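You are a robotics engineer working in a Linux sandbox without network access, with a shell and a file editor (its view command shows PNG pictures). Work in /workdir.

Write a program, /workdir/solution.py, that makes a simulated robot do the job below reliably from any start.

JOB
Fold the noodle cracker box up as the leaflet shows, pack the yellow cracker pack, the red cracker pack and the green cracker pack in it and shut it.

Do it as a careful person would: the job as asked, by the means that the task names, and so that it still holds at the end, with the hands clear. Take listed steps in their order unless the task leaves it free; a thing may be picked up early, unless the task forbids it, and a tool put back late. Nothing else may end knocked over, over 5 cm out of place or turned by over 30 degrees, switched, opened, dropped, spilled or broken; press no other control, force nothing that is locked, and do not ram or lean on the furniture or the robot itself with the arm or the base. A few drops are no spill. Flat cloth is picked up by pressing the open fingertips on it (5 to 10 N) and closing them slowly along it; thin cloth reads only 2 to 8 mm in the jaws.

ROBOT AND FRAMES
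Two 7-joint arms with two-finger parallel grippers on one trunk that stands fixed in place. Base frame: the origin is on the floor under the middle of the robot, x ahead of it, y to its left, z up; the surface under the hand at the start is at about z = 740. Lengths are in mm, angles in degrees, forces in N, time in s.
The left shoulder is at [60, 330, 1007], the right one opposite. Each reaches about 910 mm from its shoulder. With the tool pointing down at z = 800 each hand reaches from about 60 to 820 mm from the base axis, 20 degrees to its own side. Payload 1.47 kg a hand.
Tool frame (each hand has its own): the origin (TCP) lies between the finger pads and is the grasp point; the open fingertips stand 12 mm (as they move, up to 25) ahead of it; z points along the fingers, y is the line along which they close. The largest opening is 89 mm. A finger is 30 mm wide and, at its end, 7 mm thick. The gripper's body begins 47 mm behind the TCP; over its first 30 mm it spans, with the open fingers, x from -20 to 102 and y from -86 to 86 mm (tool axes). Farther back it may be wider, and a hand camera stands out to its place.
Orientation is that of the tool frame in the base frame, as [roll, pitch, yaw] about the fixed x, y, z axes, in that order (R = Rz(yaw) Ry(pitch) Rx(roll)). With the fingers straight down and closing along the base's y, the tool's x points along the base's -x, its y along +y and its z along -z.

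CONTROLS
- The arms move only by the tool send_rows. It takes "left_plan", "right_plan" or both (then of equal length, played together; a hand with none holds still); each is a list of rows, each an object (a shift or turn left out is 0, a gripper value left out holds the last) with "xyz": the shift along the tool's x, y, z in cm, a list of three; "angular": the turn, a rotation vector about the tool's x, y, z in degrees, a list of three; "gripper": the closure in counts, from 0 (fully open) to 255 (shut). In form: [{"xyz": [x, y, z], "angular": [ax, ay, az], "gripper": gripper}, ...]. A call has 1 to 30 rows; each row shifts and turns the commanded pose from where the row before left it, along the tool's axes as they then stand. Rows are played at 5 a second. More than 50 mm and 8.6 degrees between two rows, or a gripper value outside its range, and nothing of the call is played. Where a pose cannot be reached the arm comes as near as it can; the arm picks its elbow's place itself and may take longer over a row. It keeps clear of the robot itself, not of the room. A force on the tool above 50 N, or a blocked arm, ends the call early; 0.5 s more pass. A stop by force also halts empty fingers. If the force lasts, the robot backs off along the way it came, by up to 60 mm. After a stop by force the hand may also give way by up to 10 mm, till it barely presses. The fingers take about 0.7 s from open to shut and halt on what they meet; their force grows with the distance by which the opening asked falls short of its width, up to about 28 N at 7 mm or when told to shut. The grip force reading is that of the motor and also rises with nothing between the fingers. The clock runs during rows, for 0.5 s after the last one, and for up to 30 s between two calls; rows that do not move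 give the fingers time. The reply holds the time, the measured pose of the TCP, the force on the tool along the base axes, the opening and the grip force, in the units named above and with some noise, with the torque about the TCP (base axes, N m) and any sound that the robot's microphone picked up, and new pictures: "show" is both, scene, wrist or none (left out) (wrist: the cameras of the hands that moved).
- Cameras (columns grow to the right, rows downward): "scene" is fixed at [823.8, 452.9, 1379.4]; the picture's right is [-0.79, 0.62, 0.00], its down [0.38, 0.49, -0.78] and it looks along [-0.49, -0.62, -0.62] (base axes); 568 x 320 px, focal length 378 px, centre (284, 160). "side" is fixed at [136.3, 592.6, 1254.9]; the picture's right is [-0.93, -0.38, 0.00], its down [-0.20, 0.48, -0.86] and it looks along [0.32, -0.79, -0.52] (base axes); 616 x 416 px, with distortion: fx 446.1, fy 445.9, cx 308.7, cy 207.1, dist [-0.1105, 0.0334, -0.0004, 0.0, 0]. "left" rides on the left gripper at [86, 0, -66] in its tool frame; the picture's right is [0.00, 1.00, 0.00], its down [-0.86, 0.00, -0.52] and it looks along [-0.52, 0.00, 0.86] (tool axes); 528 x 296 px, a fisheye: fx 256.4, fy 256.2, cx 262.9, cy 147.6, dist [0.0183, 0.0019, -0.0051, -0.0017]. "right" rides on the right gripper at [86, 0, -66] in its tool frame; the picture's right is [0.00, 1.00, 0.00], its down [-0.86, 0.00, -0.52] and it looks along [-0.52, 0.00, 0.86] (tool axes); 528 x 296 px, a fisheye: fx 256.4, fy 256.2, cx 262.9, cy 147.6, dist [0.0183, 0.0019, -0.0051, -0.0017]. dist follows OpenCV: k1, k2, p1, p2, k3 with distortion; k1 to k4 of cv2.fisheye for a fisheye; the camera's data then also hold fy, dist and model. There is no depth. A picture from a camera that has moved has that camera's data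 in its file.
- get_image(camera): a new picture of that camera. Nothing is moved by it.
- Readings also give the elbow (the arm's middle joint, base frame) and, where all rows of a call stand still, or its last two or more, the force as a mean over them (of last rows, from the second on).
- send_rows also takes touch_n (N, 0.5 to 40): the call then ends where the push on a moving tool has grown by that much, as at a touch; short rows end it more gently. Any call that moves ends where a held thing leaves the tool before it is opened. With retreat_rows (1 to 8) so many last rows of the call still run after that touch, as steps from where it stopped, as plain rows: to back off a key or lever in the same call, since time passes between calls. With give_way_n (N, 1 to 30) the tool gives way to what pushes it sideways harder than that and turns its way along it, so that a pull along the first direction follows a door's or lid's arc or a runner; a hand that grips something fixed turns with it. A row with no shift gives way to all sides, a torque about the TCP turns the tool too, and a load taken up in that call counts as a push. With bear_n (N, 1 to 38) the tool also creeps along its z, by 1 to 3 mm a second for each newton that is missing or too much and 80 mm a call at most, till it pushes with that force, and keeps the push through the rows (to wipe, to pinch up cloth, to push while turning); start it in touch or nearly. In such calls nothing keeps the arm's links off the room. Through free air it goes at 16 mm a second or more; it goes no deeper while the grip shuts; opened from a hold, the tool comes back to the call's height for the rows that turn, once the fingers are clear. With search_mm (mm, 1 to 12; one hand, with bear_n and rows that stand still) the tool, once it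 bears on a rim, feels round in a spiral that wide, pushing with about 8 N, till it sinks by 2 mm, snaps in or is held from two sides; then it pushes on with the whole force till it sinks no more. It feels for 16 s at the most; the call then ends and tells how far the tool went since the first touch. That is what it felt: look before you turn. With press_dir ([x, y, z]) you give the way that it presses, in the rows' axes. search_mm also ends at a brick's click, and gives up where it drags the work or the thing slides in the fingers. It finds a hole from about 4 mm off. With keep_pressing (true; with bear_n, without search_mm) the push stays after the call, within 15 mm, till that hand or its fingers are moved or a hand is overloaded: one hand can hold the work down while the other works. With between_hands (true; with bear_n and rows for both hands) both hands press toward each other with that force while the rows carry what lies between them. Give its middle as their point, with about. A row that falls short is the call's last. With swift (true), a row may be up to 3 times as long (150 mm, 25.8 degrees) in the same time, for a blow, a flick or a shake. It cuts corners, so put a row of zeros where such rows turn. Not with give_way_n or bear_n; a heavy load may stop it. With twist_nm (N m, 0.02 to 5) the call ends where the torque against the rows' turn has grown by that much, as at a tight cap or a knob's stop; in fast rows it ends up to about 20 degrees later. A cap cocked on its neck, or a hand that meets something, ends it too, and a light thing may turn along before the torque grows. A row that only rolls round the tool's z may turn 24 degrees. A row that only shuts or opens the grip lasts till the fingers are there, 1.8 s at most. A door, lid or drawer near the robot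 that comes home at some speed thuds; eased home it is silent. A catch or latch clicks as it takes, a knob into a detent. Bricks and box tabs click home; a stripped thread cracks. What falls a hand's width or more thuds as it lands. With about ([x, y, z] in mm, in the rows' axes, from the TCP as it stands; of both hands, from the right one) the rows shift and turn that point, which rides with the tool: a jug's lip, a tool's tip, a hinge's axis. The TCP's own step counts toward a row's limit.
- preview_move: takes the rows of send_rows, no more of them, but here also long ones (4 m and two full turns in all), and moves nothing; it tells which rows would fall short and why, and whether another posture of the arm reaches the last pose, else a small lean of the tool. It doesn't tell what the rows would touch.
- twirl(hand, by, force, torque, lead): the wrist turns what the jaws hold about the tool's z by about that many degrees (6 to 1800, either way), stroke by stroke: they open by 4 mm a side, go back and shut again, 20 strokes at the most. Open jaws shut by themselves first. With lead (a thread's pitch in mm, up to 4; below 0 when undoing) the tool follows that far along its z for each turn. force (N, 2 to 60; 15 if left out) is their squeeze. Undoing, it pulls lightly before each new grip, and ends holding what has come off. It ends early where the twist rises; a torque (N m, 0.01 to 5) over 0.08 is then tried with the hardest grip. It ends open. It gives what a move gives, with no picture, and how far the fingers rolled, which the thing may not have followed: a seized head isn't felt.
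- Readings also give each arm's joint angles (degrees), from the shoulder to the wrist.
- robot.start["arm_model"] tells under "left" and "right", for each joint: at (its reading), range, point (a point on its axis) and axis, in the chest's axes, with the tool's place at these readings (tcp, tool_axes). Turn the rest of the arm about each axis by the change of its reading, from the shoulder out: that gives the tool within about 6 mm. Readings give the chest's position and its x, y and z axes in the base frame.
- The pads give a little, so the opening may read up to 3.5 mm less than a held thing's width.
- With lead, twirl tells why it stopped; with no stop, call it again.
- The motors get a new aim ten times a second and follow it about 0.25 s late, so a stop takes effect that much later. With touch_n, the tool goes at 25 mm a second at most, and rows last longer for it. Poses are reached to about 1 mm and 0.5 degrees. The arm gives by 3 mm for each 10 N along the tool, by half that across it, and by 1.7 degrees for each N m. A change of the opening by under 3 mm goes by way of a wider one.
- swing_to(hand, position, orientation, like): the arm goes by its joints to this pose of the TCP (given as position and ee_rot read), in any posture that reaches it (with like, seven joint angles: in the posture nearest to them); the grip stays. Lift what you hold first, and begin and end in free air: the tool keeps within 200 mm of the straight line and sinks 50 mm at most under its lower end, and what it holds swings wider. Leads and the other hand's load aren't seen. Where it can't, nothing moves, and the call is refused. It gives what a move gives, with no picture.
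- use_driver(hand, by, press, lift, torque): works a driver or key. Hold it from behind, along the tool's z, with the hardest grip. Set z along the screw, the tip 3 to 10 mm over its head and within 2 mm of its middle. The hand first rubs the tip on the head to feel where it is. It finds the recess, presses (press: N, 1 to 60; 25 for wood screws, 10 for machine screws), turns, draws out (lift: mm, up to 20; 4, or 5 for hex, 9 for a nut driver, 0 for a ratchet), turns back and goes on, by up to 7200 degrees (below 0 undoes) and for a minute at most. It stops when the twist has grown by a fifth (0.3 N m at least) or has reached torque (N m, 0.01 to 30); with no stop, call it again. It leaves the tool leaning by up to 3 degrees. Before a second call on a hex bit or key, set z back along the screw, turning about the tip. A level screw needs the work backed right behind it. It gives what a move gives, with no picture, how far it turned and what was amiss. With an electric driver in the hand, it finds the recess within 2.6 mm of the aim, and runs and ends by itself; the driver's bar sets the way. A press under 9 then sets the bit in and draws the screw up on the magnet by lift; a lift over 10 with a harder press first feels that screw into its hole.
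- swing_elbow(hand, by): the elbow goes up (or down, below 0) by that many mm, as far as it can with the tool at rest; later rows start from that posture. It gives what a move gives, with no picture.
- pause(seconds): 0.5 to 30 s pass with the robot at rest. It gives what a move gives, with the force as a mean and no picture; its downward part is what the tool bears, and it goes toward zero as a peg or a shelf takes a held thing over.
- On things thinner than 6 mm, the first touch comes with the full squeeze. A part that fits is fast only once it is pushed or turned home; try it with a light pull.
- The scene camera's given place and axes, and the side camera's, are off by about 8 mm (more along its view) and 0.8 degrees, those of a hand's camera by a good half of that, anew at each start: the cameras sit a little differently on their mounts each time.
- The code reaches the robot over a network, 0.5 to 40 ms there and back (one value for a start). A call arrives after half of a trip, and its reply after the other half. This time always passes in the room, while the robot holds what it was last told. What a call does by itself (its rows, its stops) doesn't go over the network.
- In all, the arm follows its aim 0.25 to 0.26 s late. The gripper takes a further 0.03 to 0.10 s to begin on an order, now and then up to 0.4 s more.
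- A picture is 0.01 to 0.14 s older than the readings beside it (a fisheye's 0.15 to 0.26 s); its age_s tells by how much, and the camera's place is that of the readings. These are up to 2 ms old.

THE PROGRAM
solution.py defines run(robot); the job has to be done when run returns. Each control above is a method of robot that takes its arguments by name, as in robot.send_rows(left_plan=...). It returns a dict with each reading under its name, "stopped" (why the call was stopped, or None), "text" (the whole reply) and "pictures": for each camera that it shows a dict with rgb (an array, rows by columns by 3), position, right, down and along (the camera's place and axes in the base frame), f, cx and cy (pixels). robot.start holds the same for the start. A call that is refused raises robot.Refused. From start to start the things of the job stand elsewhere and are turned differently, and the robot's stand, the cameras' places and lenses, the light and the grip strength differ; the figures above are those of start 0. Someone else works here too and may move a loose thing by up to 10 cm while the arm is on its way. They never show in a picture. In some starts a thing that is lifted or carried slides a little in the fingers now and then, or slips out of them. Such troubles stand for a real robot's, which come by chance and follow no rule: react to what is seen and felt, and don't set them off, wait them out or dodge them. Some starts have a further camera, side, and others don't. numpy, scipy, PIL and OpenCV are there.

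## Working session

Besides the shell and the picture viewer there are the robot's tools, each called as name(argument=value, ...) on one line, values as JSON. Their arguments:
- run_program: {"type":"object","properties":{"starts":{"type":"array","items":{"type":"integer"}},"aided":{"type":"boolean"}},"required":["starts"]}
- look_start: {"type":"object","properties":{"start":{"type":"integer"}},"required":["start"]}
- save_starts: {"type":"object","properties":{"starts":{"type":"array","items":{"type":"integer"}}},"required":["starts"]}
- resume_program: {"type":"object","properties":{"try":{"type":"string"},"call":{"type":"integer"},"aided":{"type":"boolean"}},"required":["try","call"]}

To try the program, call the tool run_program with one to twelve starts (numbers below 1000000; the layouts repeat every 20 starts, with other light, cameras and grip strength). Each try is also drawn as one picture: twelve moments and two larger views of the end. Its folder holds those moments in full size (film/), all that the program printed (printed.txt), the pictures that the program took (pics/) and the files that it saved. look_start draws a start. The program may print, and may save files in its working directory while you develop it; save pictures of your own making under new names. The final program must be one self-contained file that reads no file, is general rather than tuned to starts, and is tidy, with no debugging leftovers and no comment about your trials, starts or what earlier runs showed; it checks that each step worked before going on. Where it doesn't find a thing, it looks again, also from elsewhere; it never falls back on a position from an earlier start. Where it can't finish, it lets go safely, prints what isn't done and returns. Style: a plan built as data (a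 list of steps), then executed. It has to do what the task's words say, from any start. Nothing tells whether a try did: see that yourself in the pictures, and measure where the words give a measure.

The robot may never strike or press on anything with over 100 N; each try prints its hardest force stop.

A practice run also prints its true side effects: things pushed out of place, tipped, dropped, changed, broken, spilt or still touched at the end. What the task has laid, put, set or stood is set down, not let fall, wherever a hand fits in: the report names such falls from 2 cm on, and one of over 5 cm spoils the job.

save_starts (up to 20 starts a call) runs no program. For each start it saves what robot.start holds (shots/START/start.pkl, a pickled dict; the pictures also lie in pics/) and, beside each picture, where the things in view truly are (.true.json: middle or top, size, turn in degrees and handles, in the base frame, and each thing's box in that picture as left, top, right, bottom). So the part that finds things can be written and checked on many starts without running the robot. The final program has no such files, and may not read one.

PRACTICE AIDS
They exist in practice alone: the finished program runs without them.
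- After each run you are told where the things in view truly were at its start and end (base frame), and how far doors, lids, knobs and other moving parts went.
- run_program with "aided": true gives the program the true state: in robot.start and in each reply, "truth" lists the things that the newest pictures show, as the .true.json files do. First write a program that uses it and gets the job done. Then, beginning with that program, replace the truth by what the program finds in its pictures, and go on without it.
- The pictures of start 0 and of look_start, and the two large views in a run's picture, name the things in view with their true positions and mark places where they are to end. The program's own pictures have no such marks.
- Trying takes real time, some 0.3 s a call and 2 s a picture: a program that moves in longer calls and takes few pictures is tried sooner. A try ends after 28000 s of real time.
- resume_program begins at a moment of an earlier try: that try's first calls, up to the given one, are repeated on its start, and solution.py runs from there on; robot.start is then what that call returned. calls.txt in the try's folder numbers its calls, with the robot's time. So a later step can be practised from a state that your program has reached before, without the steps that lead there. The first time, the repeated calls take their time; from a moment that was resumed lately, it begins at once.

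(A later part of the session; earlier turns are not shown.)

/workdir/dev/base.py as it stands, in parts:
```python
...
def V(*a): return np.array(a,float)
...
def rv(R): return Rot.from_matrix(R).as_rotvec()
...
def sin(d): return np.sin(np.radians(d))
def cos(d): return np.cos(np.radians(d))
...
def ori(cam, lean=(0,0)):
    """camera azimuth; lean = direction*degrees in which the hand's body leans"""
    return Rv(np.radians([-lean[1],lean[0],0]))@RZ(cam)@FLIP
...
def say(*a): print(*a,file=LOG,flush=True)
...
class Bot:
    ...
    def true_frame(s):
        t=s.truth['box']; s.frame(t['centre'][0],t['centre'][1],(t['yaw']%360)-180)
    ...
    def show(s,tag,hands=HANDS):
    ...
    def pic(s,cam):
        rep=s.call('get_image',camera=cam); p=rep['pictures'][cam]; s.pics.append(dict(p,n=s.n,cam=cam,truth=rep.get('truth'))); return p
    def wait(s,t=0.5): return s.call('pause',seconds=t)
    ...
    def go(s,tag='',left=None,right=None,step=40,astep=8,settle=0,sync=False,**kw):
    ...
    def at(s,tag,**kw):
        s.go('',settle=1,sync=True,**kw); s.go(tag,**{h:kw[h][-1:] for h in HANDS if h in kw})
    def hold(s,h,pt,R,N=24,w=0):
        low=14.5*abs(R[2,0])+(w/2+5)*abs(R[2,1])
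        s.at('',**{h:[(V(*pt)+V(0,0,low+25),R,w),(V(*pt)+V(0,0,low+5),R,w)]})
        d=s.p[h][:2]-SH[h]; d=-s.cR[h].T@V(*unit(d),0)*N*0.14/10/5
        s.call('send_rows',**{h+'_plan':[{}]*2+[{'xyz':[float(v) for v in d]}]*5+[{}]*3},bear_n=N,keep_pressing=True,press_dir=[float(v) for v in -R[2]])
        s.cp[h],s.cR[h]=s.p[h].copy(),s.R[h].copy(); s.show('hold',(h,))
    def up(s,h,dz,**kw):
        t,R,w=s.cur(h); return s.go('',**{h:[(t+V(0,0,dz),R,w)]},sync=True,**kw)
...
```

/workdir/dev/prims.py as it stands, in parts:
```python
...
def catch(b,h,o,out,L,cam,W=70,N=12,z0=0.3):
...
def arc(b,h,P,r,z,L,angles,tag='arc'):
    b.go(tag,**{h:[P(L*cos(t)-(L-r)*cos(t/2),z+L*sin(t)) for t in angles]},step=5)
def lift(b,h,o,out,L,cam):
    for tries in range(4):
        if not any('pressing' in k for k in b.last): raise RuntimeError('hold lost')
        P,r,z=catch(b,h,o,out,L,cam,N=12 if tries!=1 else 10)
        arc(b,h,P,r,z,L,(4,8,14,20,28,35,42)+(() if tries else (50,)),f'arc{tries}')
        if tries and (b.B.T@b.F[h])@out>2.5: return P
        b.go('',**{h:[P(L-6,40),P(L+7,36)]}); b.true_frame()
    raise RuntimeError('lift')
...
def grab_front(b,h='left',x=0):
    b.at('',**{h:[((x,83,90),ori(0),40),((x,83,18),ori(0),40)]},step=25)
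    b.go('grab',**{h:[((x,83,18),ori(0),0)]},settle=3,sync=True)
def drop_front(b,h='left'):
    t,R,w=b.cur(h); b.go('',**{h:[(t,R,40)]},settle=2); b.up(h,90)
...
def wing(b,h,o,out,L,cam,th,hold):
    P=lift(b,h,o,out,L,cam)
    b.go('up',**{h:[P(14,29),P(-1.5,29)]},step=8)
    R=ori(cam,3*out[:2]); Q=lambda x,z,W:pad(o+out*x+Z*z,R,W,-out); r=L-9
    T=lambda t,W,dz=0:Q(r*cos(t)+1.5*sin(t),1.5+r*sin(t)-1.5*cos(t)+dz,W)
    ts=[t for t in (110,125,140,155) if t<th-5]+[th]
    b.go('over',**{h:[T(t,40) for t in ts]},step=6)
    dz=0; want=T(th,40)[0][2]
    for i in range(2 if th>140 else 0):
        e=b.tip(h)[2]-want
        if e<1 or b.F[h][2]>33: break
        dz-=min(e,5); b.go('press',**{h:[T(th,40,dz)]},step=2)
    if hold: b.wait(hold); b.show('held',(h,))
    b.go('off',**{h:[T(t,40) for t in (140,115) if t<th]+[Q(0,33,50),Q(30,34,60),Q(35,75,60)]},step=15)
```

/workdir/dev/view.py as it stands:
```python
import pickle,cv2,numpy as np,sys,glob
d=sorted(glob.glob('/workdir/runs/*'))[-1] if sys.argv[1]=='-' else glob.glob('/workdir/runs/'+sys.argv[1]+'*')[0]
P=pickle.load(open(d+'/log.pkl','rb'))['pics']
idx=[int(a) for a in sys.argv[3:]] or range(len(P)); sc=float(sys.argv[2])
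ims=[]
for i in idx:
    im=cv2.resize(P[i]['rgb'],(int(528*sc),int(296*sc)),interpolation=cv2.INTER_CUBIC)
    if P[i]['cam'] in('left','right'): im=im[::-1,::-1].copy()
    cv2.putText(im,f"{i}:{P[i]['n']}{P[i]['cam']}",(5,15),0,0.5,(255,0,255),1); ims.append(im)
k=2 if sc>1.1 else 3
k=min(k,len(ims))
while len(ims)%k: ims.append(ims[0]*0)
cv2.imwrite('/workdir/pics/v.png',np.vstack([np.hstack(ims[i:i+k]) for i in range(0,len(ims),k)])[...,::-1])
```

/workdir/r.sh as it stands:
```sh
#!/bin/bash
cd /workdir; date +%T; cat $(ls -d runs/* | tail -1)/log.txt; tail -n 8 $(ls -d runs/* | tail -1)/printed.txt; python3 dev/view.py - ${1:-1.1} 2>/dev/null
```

```bash
cd /workdir && cat >> dev/prims.py <<'E'
def lift2(b,h,o,out,L,cam,C=15,fine=False):
    done=False
    for tries in range(5):
        if not any('pressing' in k for k in b.last): raise RuntimeError('hold lost')
        P,r,z=catch(b,h,o,out,L,cam,W=70,N=(C+1 if not done else 11))
        if done:
            arc(b,h,P,r,z,L,(4,8,14,20,28,35,42),'second')
            if (b.B.T@b.F[h])@out>2.5: return P
        else:
            d=L-r
            for ts in ((2,),(4,),(7,),(10,14),(18,22),(26,30),(35,39),(44,48)) if fine else ((3,6),(10,14,18),(22,26,30),(35,39,44,48)):
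                b.go('arc',**{h:[P((L-d)*cos(t),z+L*sin(t)-max(0,d-4)*0.7*sin(max(t-14,0))) for t in ts]},step=5)
                t=ts[-1]; c=(b.B.T@b.F[h])@(out*cos(t)+Z*sin(t))
                if (b.B.T@b.F[h])@out<2.5: break
                done=t>28
                d+=np.clip((C-c)/1.6,-2,3)
            else: return P
        b.go('',**{h:[P(L-6,40),P(L+7,36)]}); b.true_frame()
    raise RuntimeError('lift')
E
sed -i 's/    P=lift(b,h,o,out,L,cam)\n    b.go(.up.,\*\*{h:\[P(14/XX/' dev/prims.py
python3 - <<'E'
s=open('/workdir/dev/prims.py').read()
s=s.replace("""    P=lift(b,h,o,out,L,cam)
    b.go('up',**{h:[P(14,29)""","""    P=lift2(b,h,o,out,L,cam,fine=True)
    b.go('up',**{h:[P(14,29)""")
open('/workdir/dev/prims.py','w').write(s)
E
cat > dev/e16.py <<'E'
def main(b):
    b.true_frame(); b.cw['left']=0; b.cw['right']=70
    Rl=ori(80,(0,12))
    wing(b,'right',V(-97,-205,0),-X,40,-90,160,3); b.pic('right')
    b.up('left',40); b.up('right',50); b.true_frame()
    b.go('',right=[((-100,-310,120),ori(0),70),((0,-310,100),ori(0),70)])
    b.hold('left',(0,-185,3),Rl)
    wing(b,'right',V(0,-297.7,0),-Y,41.3,0,115,0); b.pic('right')
    b.up('left',110); b.wait(); b.show('end')
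E
cat dev/base.py dev/prims.py dev/e16.py > solution.py; sed -n 255,257p runs/030_start1/calls.txt
```

```text
255 383.9 s send_rows
256 386.4 s send_rows
257 388.1 s send_rows
```

resume_program(try="030_start1", call=256, aided=true)

```text
start 1: the program ran to its end; ended at 456 s after 62 calls; force stops 0; side effects: none; picture: runs/031_start1/film.png
truly, at the start (base frame, mm): noodle cracker box middle [388.0, -211.0, 741.0], turned -177.0 degrees; yellow cracker pack middle [407.0, 53.0, 750.0], turned 23.0 degrees; noodle cracker box inside top [388.0, -213.0, 743.0], turned -177.0 degrees; red cracker pack middle [385.0, 191.0, 750.0], turned -15.0 degrees; green cracker pack middle [566.0, 61.0, 750.0], turned -132.0 degrees; bamboo slat middle [405.0, 292.0, 756.0], turned 0.0 degrees; dowel cap middle [550.0, 330.0, 749.0], turned 90.0 degrees; bamboo slat middle [405.0, 346.0, 756.0], turned 0.0 degrees; dowel cap middle [605.0, 330.0, 749.0], turned 90.0 degrees; dowel cap middle [550.0, 385.0, 749.0], turned 90.0 degrees; bamboo slat middle [405.0, 400.0, 756.0], turned 0.0 degrees; dowel cap middle [605.0, 385.0, 749.0], turned 90.0 degrees; bamboo slat middle [405.0, 454.0, 756.0], turned 0.0 degrees; noodle cracker box front wall middle [382.0, -101.0, 741.0], turned to -0.0 degrees (shut 90.0, open 0.0); noodle cracker box left side middle [513.0, -205.0, 741.0], turned to 0.0 degrees (shut 90.0, open 0.0); noodle cracker box wall top middle [380.0, -73.0, 741.0], turned to -0.0 degrees (shut 90.0, open 0.0)
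truly, at the end (base frame, mm): noodle cracker box middle [395.0, -110.0, 742.0], turned -176.0 degrees; yellow cracker pack middle [407.0, 53.0, 750.0], turned 23.0 degrees; noodle cracker box inside top [396.0, -112.0, 743.0], turned -176.0 degrees; red cracker pack middle [385.0, 191.0, 750.0], turned -15.0 degrees; green cracker pack middle [566.0, 61.0, 750.0], turned -132.0 degrees; noodle cracker box lid flap middle [416.0, -420.0, 757.0], turned to 51.5 degrees (shut 90.0, open 0.0); noodle cracker box lid middle [410.0, -326.0, 741.0], turned to 0.0 degrees (shut 90.0, open 0.0); noodle cracker box back wall middle [403.0, -221.0, 742.0], turned to -0.1 degrees (shut 90.0, open 0.0); noodle cracker box right lid wing middle [312.0, -336.0, 760.0], turned to 85.2 degrees (shut 90.0, open 0.0); noodle cracker box left lid wing middle [505.0, -323.0, 760.0], turned to 97.1 degrees (shut 90.0, open 0.0); noodle cracker box right back ear middle [327.0, -200.0, 765.0], turned to 87.4 degrees (shut 90.0, open 0.0); noodle cracker box left back ear middle [475.0, -190.0, 765.0], turned to 86.7 degrees (shut 90.0, open 0.0); noodle cracker box right side middle [295.0, -117.0, 766.0], turned to 90.8 degrees (shut 90.0, open 0.0); noodle cracker box left side middle [496.0, -104.0, 766.0], turned to 90.7 degrees (shut 90.0, open 0.0); noodle cracker box wall top middle [390.0, -27.0, 790.0], turned to 83.0 degrees (shut 90.0, open 0.0); noodle cracker box inner wall middle [390.0, -31.0, 767.0], turned to 96.1 degrees (shut 90.0, open 0.0)
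truly, parts that move: noodle cracker box front wall turns from 90 (shut) to 0 (open) degrees: -0 at the start, -0 to 89.7 on the way, 89.4 at the end; noodle cracker box left side turns from 90 (shut) to 0 (open) degrees: 0 at the start, 0 to 90.8 on the way, 90.7 at the end; noodle cracker box wall top turns from 90 (shut) to 0 (open) degrees: -0 at the start, -0 to 85.4 on the way, 83 at the end; noodle cracker box inner wall turns from 90 (shut) to 0 (open) degrees: 93.7 at the start, 93.7 to 96.1 on the way, 96.1 at the end; noodle cracker box right side turns from 90 (shut) to 0 (open) degrees: 90.9 at the start, 90.8 to 90.9 on the way, 90.8 at the end; noodle cracker box right back ear turns from 90 (shut) to 0 (open) degrees: -35.2 at the start, -35.2 to 166.6 on the way, 87.4 at the end; noodle cracker box back wall turns from 90 (shut) to 0 (open) degrees: -0 at the start, -0.3 to 0.2 on the way, -0.1 at the end; noodle cracker box left back ear turns from 90 (shut) to 0 (open) degrees: -16.7 at the start, -16.7 to 164.7 on the way, 86.7 at the end
```

```bash
cd /workdir && ./r.sh 1.0 | sed -E 's/RS.9. LS.9. RFE.9. LFE.9. FW.(89|90) WT.8. IW.9.//; s/RBE.8. LBE.8.//'
```

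```text
08:33:41
  4  391s low      R[-107.2 -204.9    2.4] F[ 0.7 -0.9  1.3] w70 box[0. 0. 2.]0/0 RS=91 LS=91 WT=83 IW=96  LW=97
  5  392s push     R[ -99.9 -205.2    2.2] F[-3.8 -1.4  0.5] w70 box[0. 0. 2.]0/0 RS=91 LS=91 WT=83 IW=96  LW=97
  6  393s push     R[ -98.1 -205.1    2.7] F[-7.  -2.9  0.1] w71 box[ 2.  -0.1  2. ]0/0 RS=91 LS=91 WT=83 IW=96  RW=1 LW=97
  7  394s push     R[ -95.8 -204.8    2.7] F[-9.3 -1.7  0.1] w72 box[ 4.  -0.3  2. ]0/0 RS=91 LS=91 WT=83 IW=96  RW=1 LW=97
  8  395s push     R[ -93.1 -205.3    3.4] F[-11.6  -2.5  -0.7] w72 box[ 6.  -0.4  2. ]0/0 RS=91 LS=91 WT=83 IW=96  RW=2 LW=97
  9  396s push     R[ -91.1 -204.9    4.1] F[-13.8  -3.3  -1.1] w72 box[8.1 0.4 2. ]0/0 RS=91 LS=91 WT=83 IW=96  RW=4 LW=97
 10  396s arc      R[ -90.4 -204.6    5.4] F[-13.3  -3.5   0.1] w72 box[8.1 0.4 2. ]0/0 RS=91 LS=91 WT=83 IW=96  RW=5 LW=97
 11  397s arc      R[ -90.2 -204.6    6.2] F[-14.6  -3.3  -0.5] w72 box[9.  0.4 2. ]0/0 RS=91 LS=91 WT=83 IW=96  RW=7 LW=97
 12  398s arc      R[ -89.4 -204.6    8.4] F[-14.   -3.3  -0.4] w72 box[9.  0.4 2. ]0/0 RS=91 LS=91 WT=83 IW=96  RW=10 LW=97
 13  399s arc      R[ -87.9 -204.7   13.7] F[-13.5  -4.7  -1.6] w72 box[9.  0.4 2. ]0/0 RS=91 LS=91 WT=83 IW=96  RW=17 LW=97
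 14  400s arc      R[ -86.1 -204.5   17.4] F[-14.9  -3.3  -0.4] w73 box[9.  0.4 2. ]0/0 RS=91 LS=91 WT=83 IW=96  RW=23 LW=97
 15  400s arc      R[ -84.1 -204.7   20.8] F[-15.   -1.1   1.1] w73 box[9.  0.4 2. ]0/0 RS=91 LS=91 WT=83 IW=96  RW=29 LW=97
 16  402s arc      R[ -81.7 -204.6   24.8] F[-14.9  -1.9   3.9] w73 box[9.  0.4 2. ]0/0 RS=91 LS=91 WT=83 IW=96  RW=36 LW=97
 17  403s arc      R[ -79.5 -204.7   27.3] F[-14.8  -1.7   5.7] w73 box[9.  0.4 2. ]0/0 RS=91 LS=91 WT=83 IW=96  RW=40 LW=97
 18  404s up       R[ -67.6 -204.6   35.7] F[-16.7  -2.7  18.8] w75 box[9.  0.4 2. ]0/0 RS=91 LS=91 WT=83 IW=96  RW=60 LW=97
 19  406s over     R[ -47.6 -205.    16.7] F[-1.1  2.2  6.7] w40 box[9.  0.4 2. ]0/0 RS=91 LS=91 WT=83 IW=96  RW=143 LW=97
 20  407s press    R[ -48.  -204.6   14.4] F[-0.5  2.5  5.5] w40 box[9.  0.4 2. ]0/0 RS=91 LS=91 WT=83 IW=96  RW=149 LW=97
 21  410s held     R[ -48.2 -204.7   14.2] F[-1.1  1.6  5.5] w40 box[9.  0.4 2. ]0/0 RS=91 LS=91 WT=83 IW=96  RW=150 LW=97
 22  413s off      R[-102.2 -205.4   76.4] F[0.5 0.5 0.2] w60 box[9.  0.4 2. ]0/0 RS=91 LS=91 WT=83 IW=96  RW=85 LW=97
 29  424s hold     L[   1.2 -186.4    5.5] F[-3.2  5.8 24.1] w0 box[ 0.9 -2.1  1. ]0/0 RS=91 LS=91 WT=83 IW=96  RW=85 LW=97
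 33  428s low      R[   0.2 -309.4    2.6] F[0.  0.1 0.1] w70 box[ 0.9 -2.1  2. ]0/0 RS=91 LS=91 WT=83 IW=96  RW=85 LW=97
 34  429s push     R[   0.1 -303.7    2. ] F[-0.3 -5.9  1.4] w71 box[ 0.9 -2.1  2. ]0/0 RS=91 LS=91 WT=83 IW=96  RW=85 LW=97
 35  430s push     R[   0.4 -302.8    2.1] F[ -2.8 -12.1   1.7] w72 box[ 0.9 -2.1  2. ]0/0 RS=91 LS=91 WT=83 IW=96  RW=85 LW=97
 36  431s push     R[   0.4 -302.5    2.1] F[ -1.6 -13.9   0.9] w73 box[ 0.9 -2.1  1. ]0/0 RS=91 LS=91 WT=83 IW=96  RW=85 LW=97
 37  432s push     R[   0.8 -302.5    2. ] F[ -2.3 -16.5   3.1] w72 box[ 0.9 -1.1  2. ]0/0 RS=91 LS=91 WT=83 IW=96  RW=85 LW=97
    (held-thing stop, going on)
 39  434s arc      R[   1.5 -294.2    4.8] F[-0.5 -2.6  3. ] w70 box[ 0.9 -1.1  2. ]0/0 RS=91 LS=91 WT=83 IW=96  RW=85 LW=97
 40  434s arc      R[   1.2 -290.6    4.7] F[ 2.  -0.8  2.3] w70 box[ 0.9 -1.1  2. ]0/0 RS=91 LS=91 WT=83 IW=96  RW=85 LW=97
 45  439s low      R[   0.2 -308.9    2.4] F[0.6 0.5 1.5] w70 box[0. 0. 2.]0/0 RS=91 LS=91 WT=83 IW=96  RW=85 LW=97
 46  440s push     R[   0.5 -302.3    2.2] F[-1.7 -4.6  2.7] w71 box[ 1.  -0.1  2. ]0/0 RS=91 LS=91 WT=83 IW=96  RW=85 LW=97
 47  441s push     R[   0.4 -301.7    1.9] F[-2.2 -9.6  2.4] w72 box[ 1.  -0.1  2. ]0/0 RS=91 LS=91 WT=83 IW=96  RW=85 LW=97
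 48  442s push     R[   0.6 -301.5    1.8] F[  0.  -14.    0.4] w72 box[ 1.  -0.1  2. ]0/0 RS=91 LS=91 WT=83 IW=96  RW=85 LW=97
 49  443s arc      R[   0.5 -301.3    2.9] F[  1.1 -15.8  -0.7] w72 box[ 1.  -0.1  2. ]0/0 RS=91 LS=91 WT=83 IW=96  RW=85 LW=97 FL=2
 50  444s arc      R[   0.7 -301.8    4. ] F[  0.8 -12.7  -0.9] w71 box[ 1.  -0.1  2. ]0/0 RS=91 LS=91 WT=83 IW=96  RW=85 LW=97 FL=3
 51  444s arc      R[   0.5 -301.2    6. ] F[ -1.3 -15.7  -0.4] w72 box[ 1.  -0.1  2. ]0/0 RS=91 LS=91 WT=83 IW=96  RW=85 LW=97 FL=6
 52  445s arc      R[   0.6 -300.3   10.9] F[ -0.3 -15.   -0.1] w72 box[ 1.  -0.1  1. ]0/0 RS=91 LS=91 WT=83 IW=96  RW=85 LW=97 FL=13
 53  446s arc      R[   0.6 -298.2   16.8] F[  0.5 -15.5   1.2] w72 box[ 1.  -0.1  1. ]0/0 RS=91 LS=91 WT=83 IW=96  RW=85 LW=97 FL=22
 54  447s arc      R[   0.7 -296.    21.3] F[ -2.4 -14.1   3.1] w72 box[ 1.  -0.1  2. ]0/0 RS=91 LS=91 WT=83 IW=96  RW=85 LW=97 FL=30
 55  448s arc      R[   0.5 -292.7   26.2] F[ -1.5 -12.4   4.8] w72 box[ 1.  -0.1  2. ]0/0 RS=91 LS=91 WT=83 IW=96  RW=85 LW=97 FL=38
 56  449s arc      R[   0.9 -288.4   30.8] F[ -3.3 -12.9   7.9] w72 box[ 1.  -0.1  2. ]0/0 RS=91 LS=91 WT=83 IW=96  RW=85 LW=97 FL=47
 57  450s up       R[   2.2 -278.6   36.3] F[ -4.8 -29.6  12.2] w71 box[2.1 0.9 2. ]0/0 RS=91 LS=91 WT=83 IW=96  RW=85 LW=97 FL=63
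 58  451s over     R[   1.7 -270.1   32.8] F[-0.2 -8.5  0.7] w40 box[3.1 1.8 2. ]0/0 RS=91 LS=91 WT=83 IW=96  RW=85 LW=97 FL=104
 59  453s off      R[   0.2 -303.9   77.4] F[-0.4  0.  -0.4] w60 box[3.1 0.8 1. ]0/0 RS=91 LS=91 WT=83 IW=96  RW=85 LW=97 FL=52
 62  456s end      L[  -2.  -181.3   94. ] F[-0.  -0.1 -0.1] w0 R[   0.4 -304.    76.6] F[ 0.2 -0.1  0. ] w60 box[2.1 1.9 2. ]0/0 RS=91 LS=91 WT=83 IW=96  RW=85 LW=97 FL=52
```

```bash
cd /workdir
tail -1 runs/031_start1/calls.txt
cat >> dev/prims.py <<'E'
def raise_back(b,h='right'):
    def pin(t,W):
        l=t/6; return (V(0,-86.5-211.2*cos(t)+14*sin(l),1.5+211.2*sin(t)+14*cos(l)),ori(0,(0,l)),W)
    b.at('',**{h:[(V(0,-308,75),ori(0),60),(V(0,-308,15.5),ori(0),60)]},step=20)
    b.go('pinch',**{h:[pin(0,30),pin(0,0)]},step=4,settle=2)
    b.go('pull',**{h:[pin(t,0) for t in range(10,51,10)]},step=15)
    b.go('pull',**{h:[pin(t,0) for t in (60,70,80,87,93)]},step=15,settle=10)
    b.go('back',**{h:[pin(t,0) for t in (80,70,60,50)]},step=15)
    b.go('let go',**{h:[pin(50,60)]},settle=3); b.up(h,60)
def put(b,name,x,h='left'):
    t=b.truth[name+' cracker pack']; c=b.B.T@(V(*t['centre'])-b.o); c[2]=6
    a=(t['yaw']-np.degrees(rv(b.B)[2]))%180; a=min((a,a-180),key=lambda v:abs(v-45))
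    R=ori(a); Q=ori(90)
    b.at('',**{h:[(c+Z*100,R,80),(c,R,80)]},step=30)
    b.go('grip',**{h:[(c,R,44)]},settle=4)
    b.go('lift',**{h:[(c+Z*62,R,44)]},settle=3)
    b.at('',**{h:[(V(x,-1.5,71),Q,44),(V(x,-1.5,14),Q,44)]},step=25)
    b.go('set',**{h:[(V(x,-1.5,9),Q,44)]},step=3)
    b.go('',**{h:[(V(x,-1.5,9),Q,57)]},settle=3); b.up(h,90)
E
cat > dev/e17.py <<'E'
def main(b):
    b.true_frame(); b.cw['left']=0; b.cw['right']=60
    b.go('',left=[((0,83,120),ori(0),40)]); b.pic('left'); b.true_frame()
    grab_front(b); raise_back(b); b.pic('right'); drop_front(b); b.pic('left'); b.show('back'); b.true_frame()
    b.go('',right=[((0,-330,260),ori(0),0)])
    put(b,'yellow',-40); b.true_frame(); put(b,'red',40); b.true_frame()
    Q=ori(90); b.at('',left=[((0,-1.5,90),Q,0),((0,-1.5,9),Q,0)],step=25)
    b.go('spread',left=[((0,-1.5,9),Q,w) for w in (15,30,45,57)],settle=3); b.pic('left'); b.up('left',90); b.pic('left')
    put(b,'green',0); b.pic('left'); b.wait(); b.show('packed')
    for n in ('yellow','red','green'):
        t=b.truth[n+' cracker pack']; say(n,b.B.T@(V(*t['centre'])-b.o),t['yaw']-np.degrees(rv(b.B)[2]))
E
cat dev/base.py dev/prims.py dev/e17.py > solution.py
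```

```text
318 455.7 s pause
```

resume_program(try="031_start1", call=318, aided=true)

```text
start 1: the program ran to its end; ended at 537 s after 53 calls; force stops 0; side effects: none; picture: runs/032_start1/film.png
truly, at the start (base frame, mm): noodle cracker box middle [388.0, -211.0, 741.0], turned -177.0 degrees; yellow cracker pack middle [407.0, 53.0, 750.0], turned 23.0 degrees; noodle cracker box inside top [388.0, -213.0, 743.0], turned -177.0 degrees; red cracker pack middle [385.0, 191.0, 750.0], turned -15.0 degrees; green cracker pack middle [566.0, 61.0, 750.0], turned -132.0 degrees; bamboo slat middle [405.0, 292.0, 756.0], turned 0.0 degrees; dowel cap middle [550.0, 330.0, 749.0], turned 90.0 degrees; bamboo slat middle [405.0, 346.0, 756.0], turned 0.0 degrees; dowel cap middle [605.0, 330.0, 749.0], turned 90.0 degrees; dowel cap middle [550.0, 385.0, 749.0], turned 90.0 degrees; bamboo slat middle [405.0, 400.0, 756.0], turned 0.0 degrees; dowel cap middle [605.0, 385.0, 749.0], turned 90.0 degrees; bamboo slat middle [405.0, 454.0, 756.0], turned 0.0 degrees; noodle cracker box front wall middle [382.0, -101.0, 741.0], turned to -0.0 degrees (shut 90.0, open 0.0); noodle cracker box left side middle [513.0, -205.0, 741.0], turned to 0.0 degrees (shut 90.0, open 0.0); noodle cracker box wall top middle [380.0, -73.0, 741.0], turned to -0.0 degrees (shut 90.0, open 0.0)
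truly, at the end (base frame, mm): noodle cracker box middle [396.0, -110.0, 741.0], turned -176.0 degrees; yellow cracker pack middle [327.0, -116.0, 753.0], turned 94.0 degrees; noodle cracker box inside top [396.0, -112.0, 743.0], turned -176.0 degrees; red cracker pack middle [465.0, -107.0, 753.0], turned 94.0 degrees; green cracker pack middle [396.0, -111.0, 753.0], turned -86.0 degrees; noodle cracker box wall top middle [390.0, -27.0, 790.0], turned to 81.0 degrees (shut 90.0, open 0.0); noodle cracker box inner wall middle [390.0, -31.0, 767.0], turned to 98.0 degrees (shut 90.0, open 0.0); noodle cracker box front wall middle [390.0, -24.0, 766.0], turned to 89.5 degrees (shut 90.0, open 0.0); noodle cracker box left side middle [497.0, -103.0, 766.0], turned to 90.7 degrees (shut 90.0, open 0.0); noodle cracker box right side middle [295.0, -117.0, 766.0], turned to 90.8 degrees (shut 90.0, open 0.0); noodle cracker box left back ear middle [476.0, -190.0, 765.0], turned to 86.8 degrees (shut 90.0, open 0.0); noodle cracker box left front ear middle [462.0, -22.0, 765.0], turned to 89.6 degrees (shut 90.0, open 0.0); noodle cracker box right back ear middle [328.0, -199.0, 765.0], turned to 87.6 degrees (shut 90.0, open 0.0); noodle cracker box back wall middle [403.0, -217.0, 754.0], turned to 32.4 degrees (shut 90.0, open 0.0); noodle cracker box lid flap middle [415.0, -381.0, 872.0], turned to 41.7 degrees (shut 90.0, open 0.0); noodle cracker box lid middle [409.0, -306.0, 810.0], turned to -0.5 degrees (shut 90.0, open 0.0)
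truly, parts that move: noodle cracker box front wall turns from 90 (shut) to 0 (open) degrees: -0 at the start, -0 to 90 on the way, 89.5 at the end; noodle cracker box left side turns from 90 (shut) to 0 (open) degrees: 0 at the start, 0 to 90.8 on the way, 90.7 at the end; noodle cracker box wall top turns from 90 (shut) to 0 (open) degrees: -0 at the start, -0 to 83.1 on the way, 81 at the end; noodle cracker box lid turns from 90 (shut) to 0 (open) degrees: 0.1 at the start, -0.5 to 14.7 on the way, -0.5 at the end; noodle cracker box back wall turns from 90 (shut) to 0 (open) degrees: -0.1 at the start, -0.2 to 84.4 on the way, 32.4 at the end; noodle cracker box left lid wing turns from 90 (shut) to 0 (open) degrees: 97.2 at the start, 97.1 to 97.2 on the way, 97.1 at the end; noodle cracker box left back ear turns from 90 (shut) to 0 (open) degrees: 86.8 at the start, 86.6 to 87.4 on the way, 86.8 at the end; noodle cracker box right back ear turns from 90 (shut) to 0 (open) degrees: 87.5 at the start, 87.3 to 89.3 on the way, 87.6 at the end
```

```bash
cd /workdir && ./r.sh 1.0 | sed -E 's/RS.9. LS.9.//; s/RFE.9. LFE.9.//; s/FW.(89|90) WT.8. IW.9.//; s/RBE.8. LBE.8.//'
```

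```text
08:40:57
  5  464s grab     L[-0.6 82.8 17.8] F[-0.  -0.  -0.2] w10 box[ 1.  -0.1  2. ]0/0    RW=85 LW=97 FL=52
  8  468s pinch    R[   0.6 -298.    16.2] F[-0.5 -0.9  2.6] w3 box[ 0.9 -1.1  2. ]0/0    RW=85 LW=97 FL=90
  9  472s pull     R[   0.2 -221.4  176.7] F[-0.1 -1.5  0.5] w3 box[ 1.  -0.1  3. ]0/0    LID=15 RW=85 LW=97 FL=46
 10  477s pull     R[ -0.2 -71.7 225.7] F[ 0.8 -0.7  2.9] w3 box[ 1.  -0.1  2. ]0/0    BW=84 LID=11 RW=85 LW=97 FL=10
 11  480s back     R[   0.3 -220.3  177.7] F[ 0.5 -0.6  0.5] w3 box[ 1.  -0.1  2. ]0/0    BW?84 LID=3 RW=85 LW=97 FL=48
 12  481s let go   R[  -0.3 -220.8  176.6] F[0.1 0.2 0. ] w60 box[ 0.9 -1.1  2. ]0/0    BW?84 RW=85 LW=97 FL=42
 17  485s back     L[ -0.7  83.7 107.5] F[0.4 0.4 0.2] w40 R[   0.  -220.   236.7] F[ 0.6 -0.  -0.6] w60 box[ 1.  -0.1  1. ]0/0  LFE=90   BW?32 RW=85 LW=97 FL=42
 21  491s grip     L[ 22.6 161.7   7.4] F[ 0.1  0.1 -0.3] w52 box[0. 0. 1.]0/0  LFE=90   BW?32 RW?85 LW=97 FL=42
 22  492s lift     L[ 22.2 162.2  69.7] F[-0.1  0.3 -0.1] w52 box[0. 0. 1.]0/0  LFE=90   BW?32 RW?85 LW=97 FL=42
 25  497s set      L[-39.9  -1.4  10.4] F[ 0.7 -0.8 -1. ] w52 box[0. 0. 1.]0/0  LFE=90   BW=32 RW?85 LW?97 FL=42
 30  506s grip     L[  9.8 301.7   7.1] F[-0.1 -0.2 -0.4] w52 box[0. 0. 1.]0/0  LFE=90   BW?32 RW?85 LW?97 FL=42
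 31  507s lift     L[ 10.  300.8  68.6] F[-0.3  0.2  0.1] w52 box[0. 0. 1.]0/0  LFE=90   BW?32 RW?85 LW=97 FL=42
 34  513s set      L[39.9 -2.  11.1] F[-1.  -0.  -0.3] w52 box[0. 0. 1.]0/0  LFE=90   BW=32 RW?85 LW?97 FL=42
 39  520s spread   L[ 0.1 -1.1  9.4] F[0.3 0.1 0. ] w57 box[0. 0. 1.]0/0  LFE=90   BW=32 RW?85 LW?97 FL=42
 45  527s grip     L[180.9 158.8   7.6] F[-0.  -0.1  0.2] w52 box[0. 0. 1.]0/0  LFE=90   BW?32 RW=85 LW=97 FL=42
 46  528s lift     L[181.3 158.9  69.1] F[-0.2  0.1 -0.2] w52 box[0. 0. 1.]0/0  LFE=90   BW?32 RW=85 LW=97 FL=42
 49  533s set      L[ 0.4 -1.2 10.5] F[ 0.   0.3 -0.9] w52 box[0. 0. 1.]0/0  LFE=90   BW=32 RW?85 LW?97 FL=42
 53  537s packed   L[  1.2  -1.6 100.1] F[ 0.3 -0.1 -0.1] w56 R[  -0.6 -330.1  260.2] F[ 0.1 -0.1  0.1] w0 box[0. 0. 1.]0/0  LFE=90   BW=32 RW?85 LW?97 FL=42
yellow [-69.3  -1.2  13. ] 90.0
red [69.  -1.8 13. ] 90.0
green [-0.1 -1.  13. ] -90.0
```

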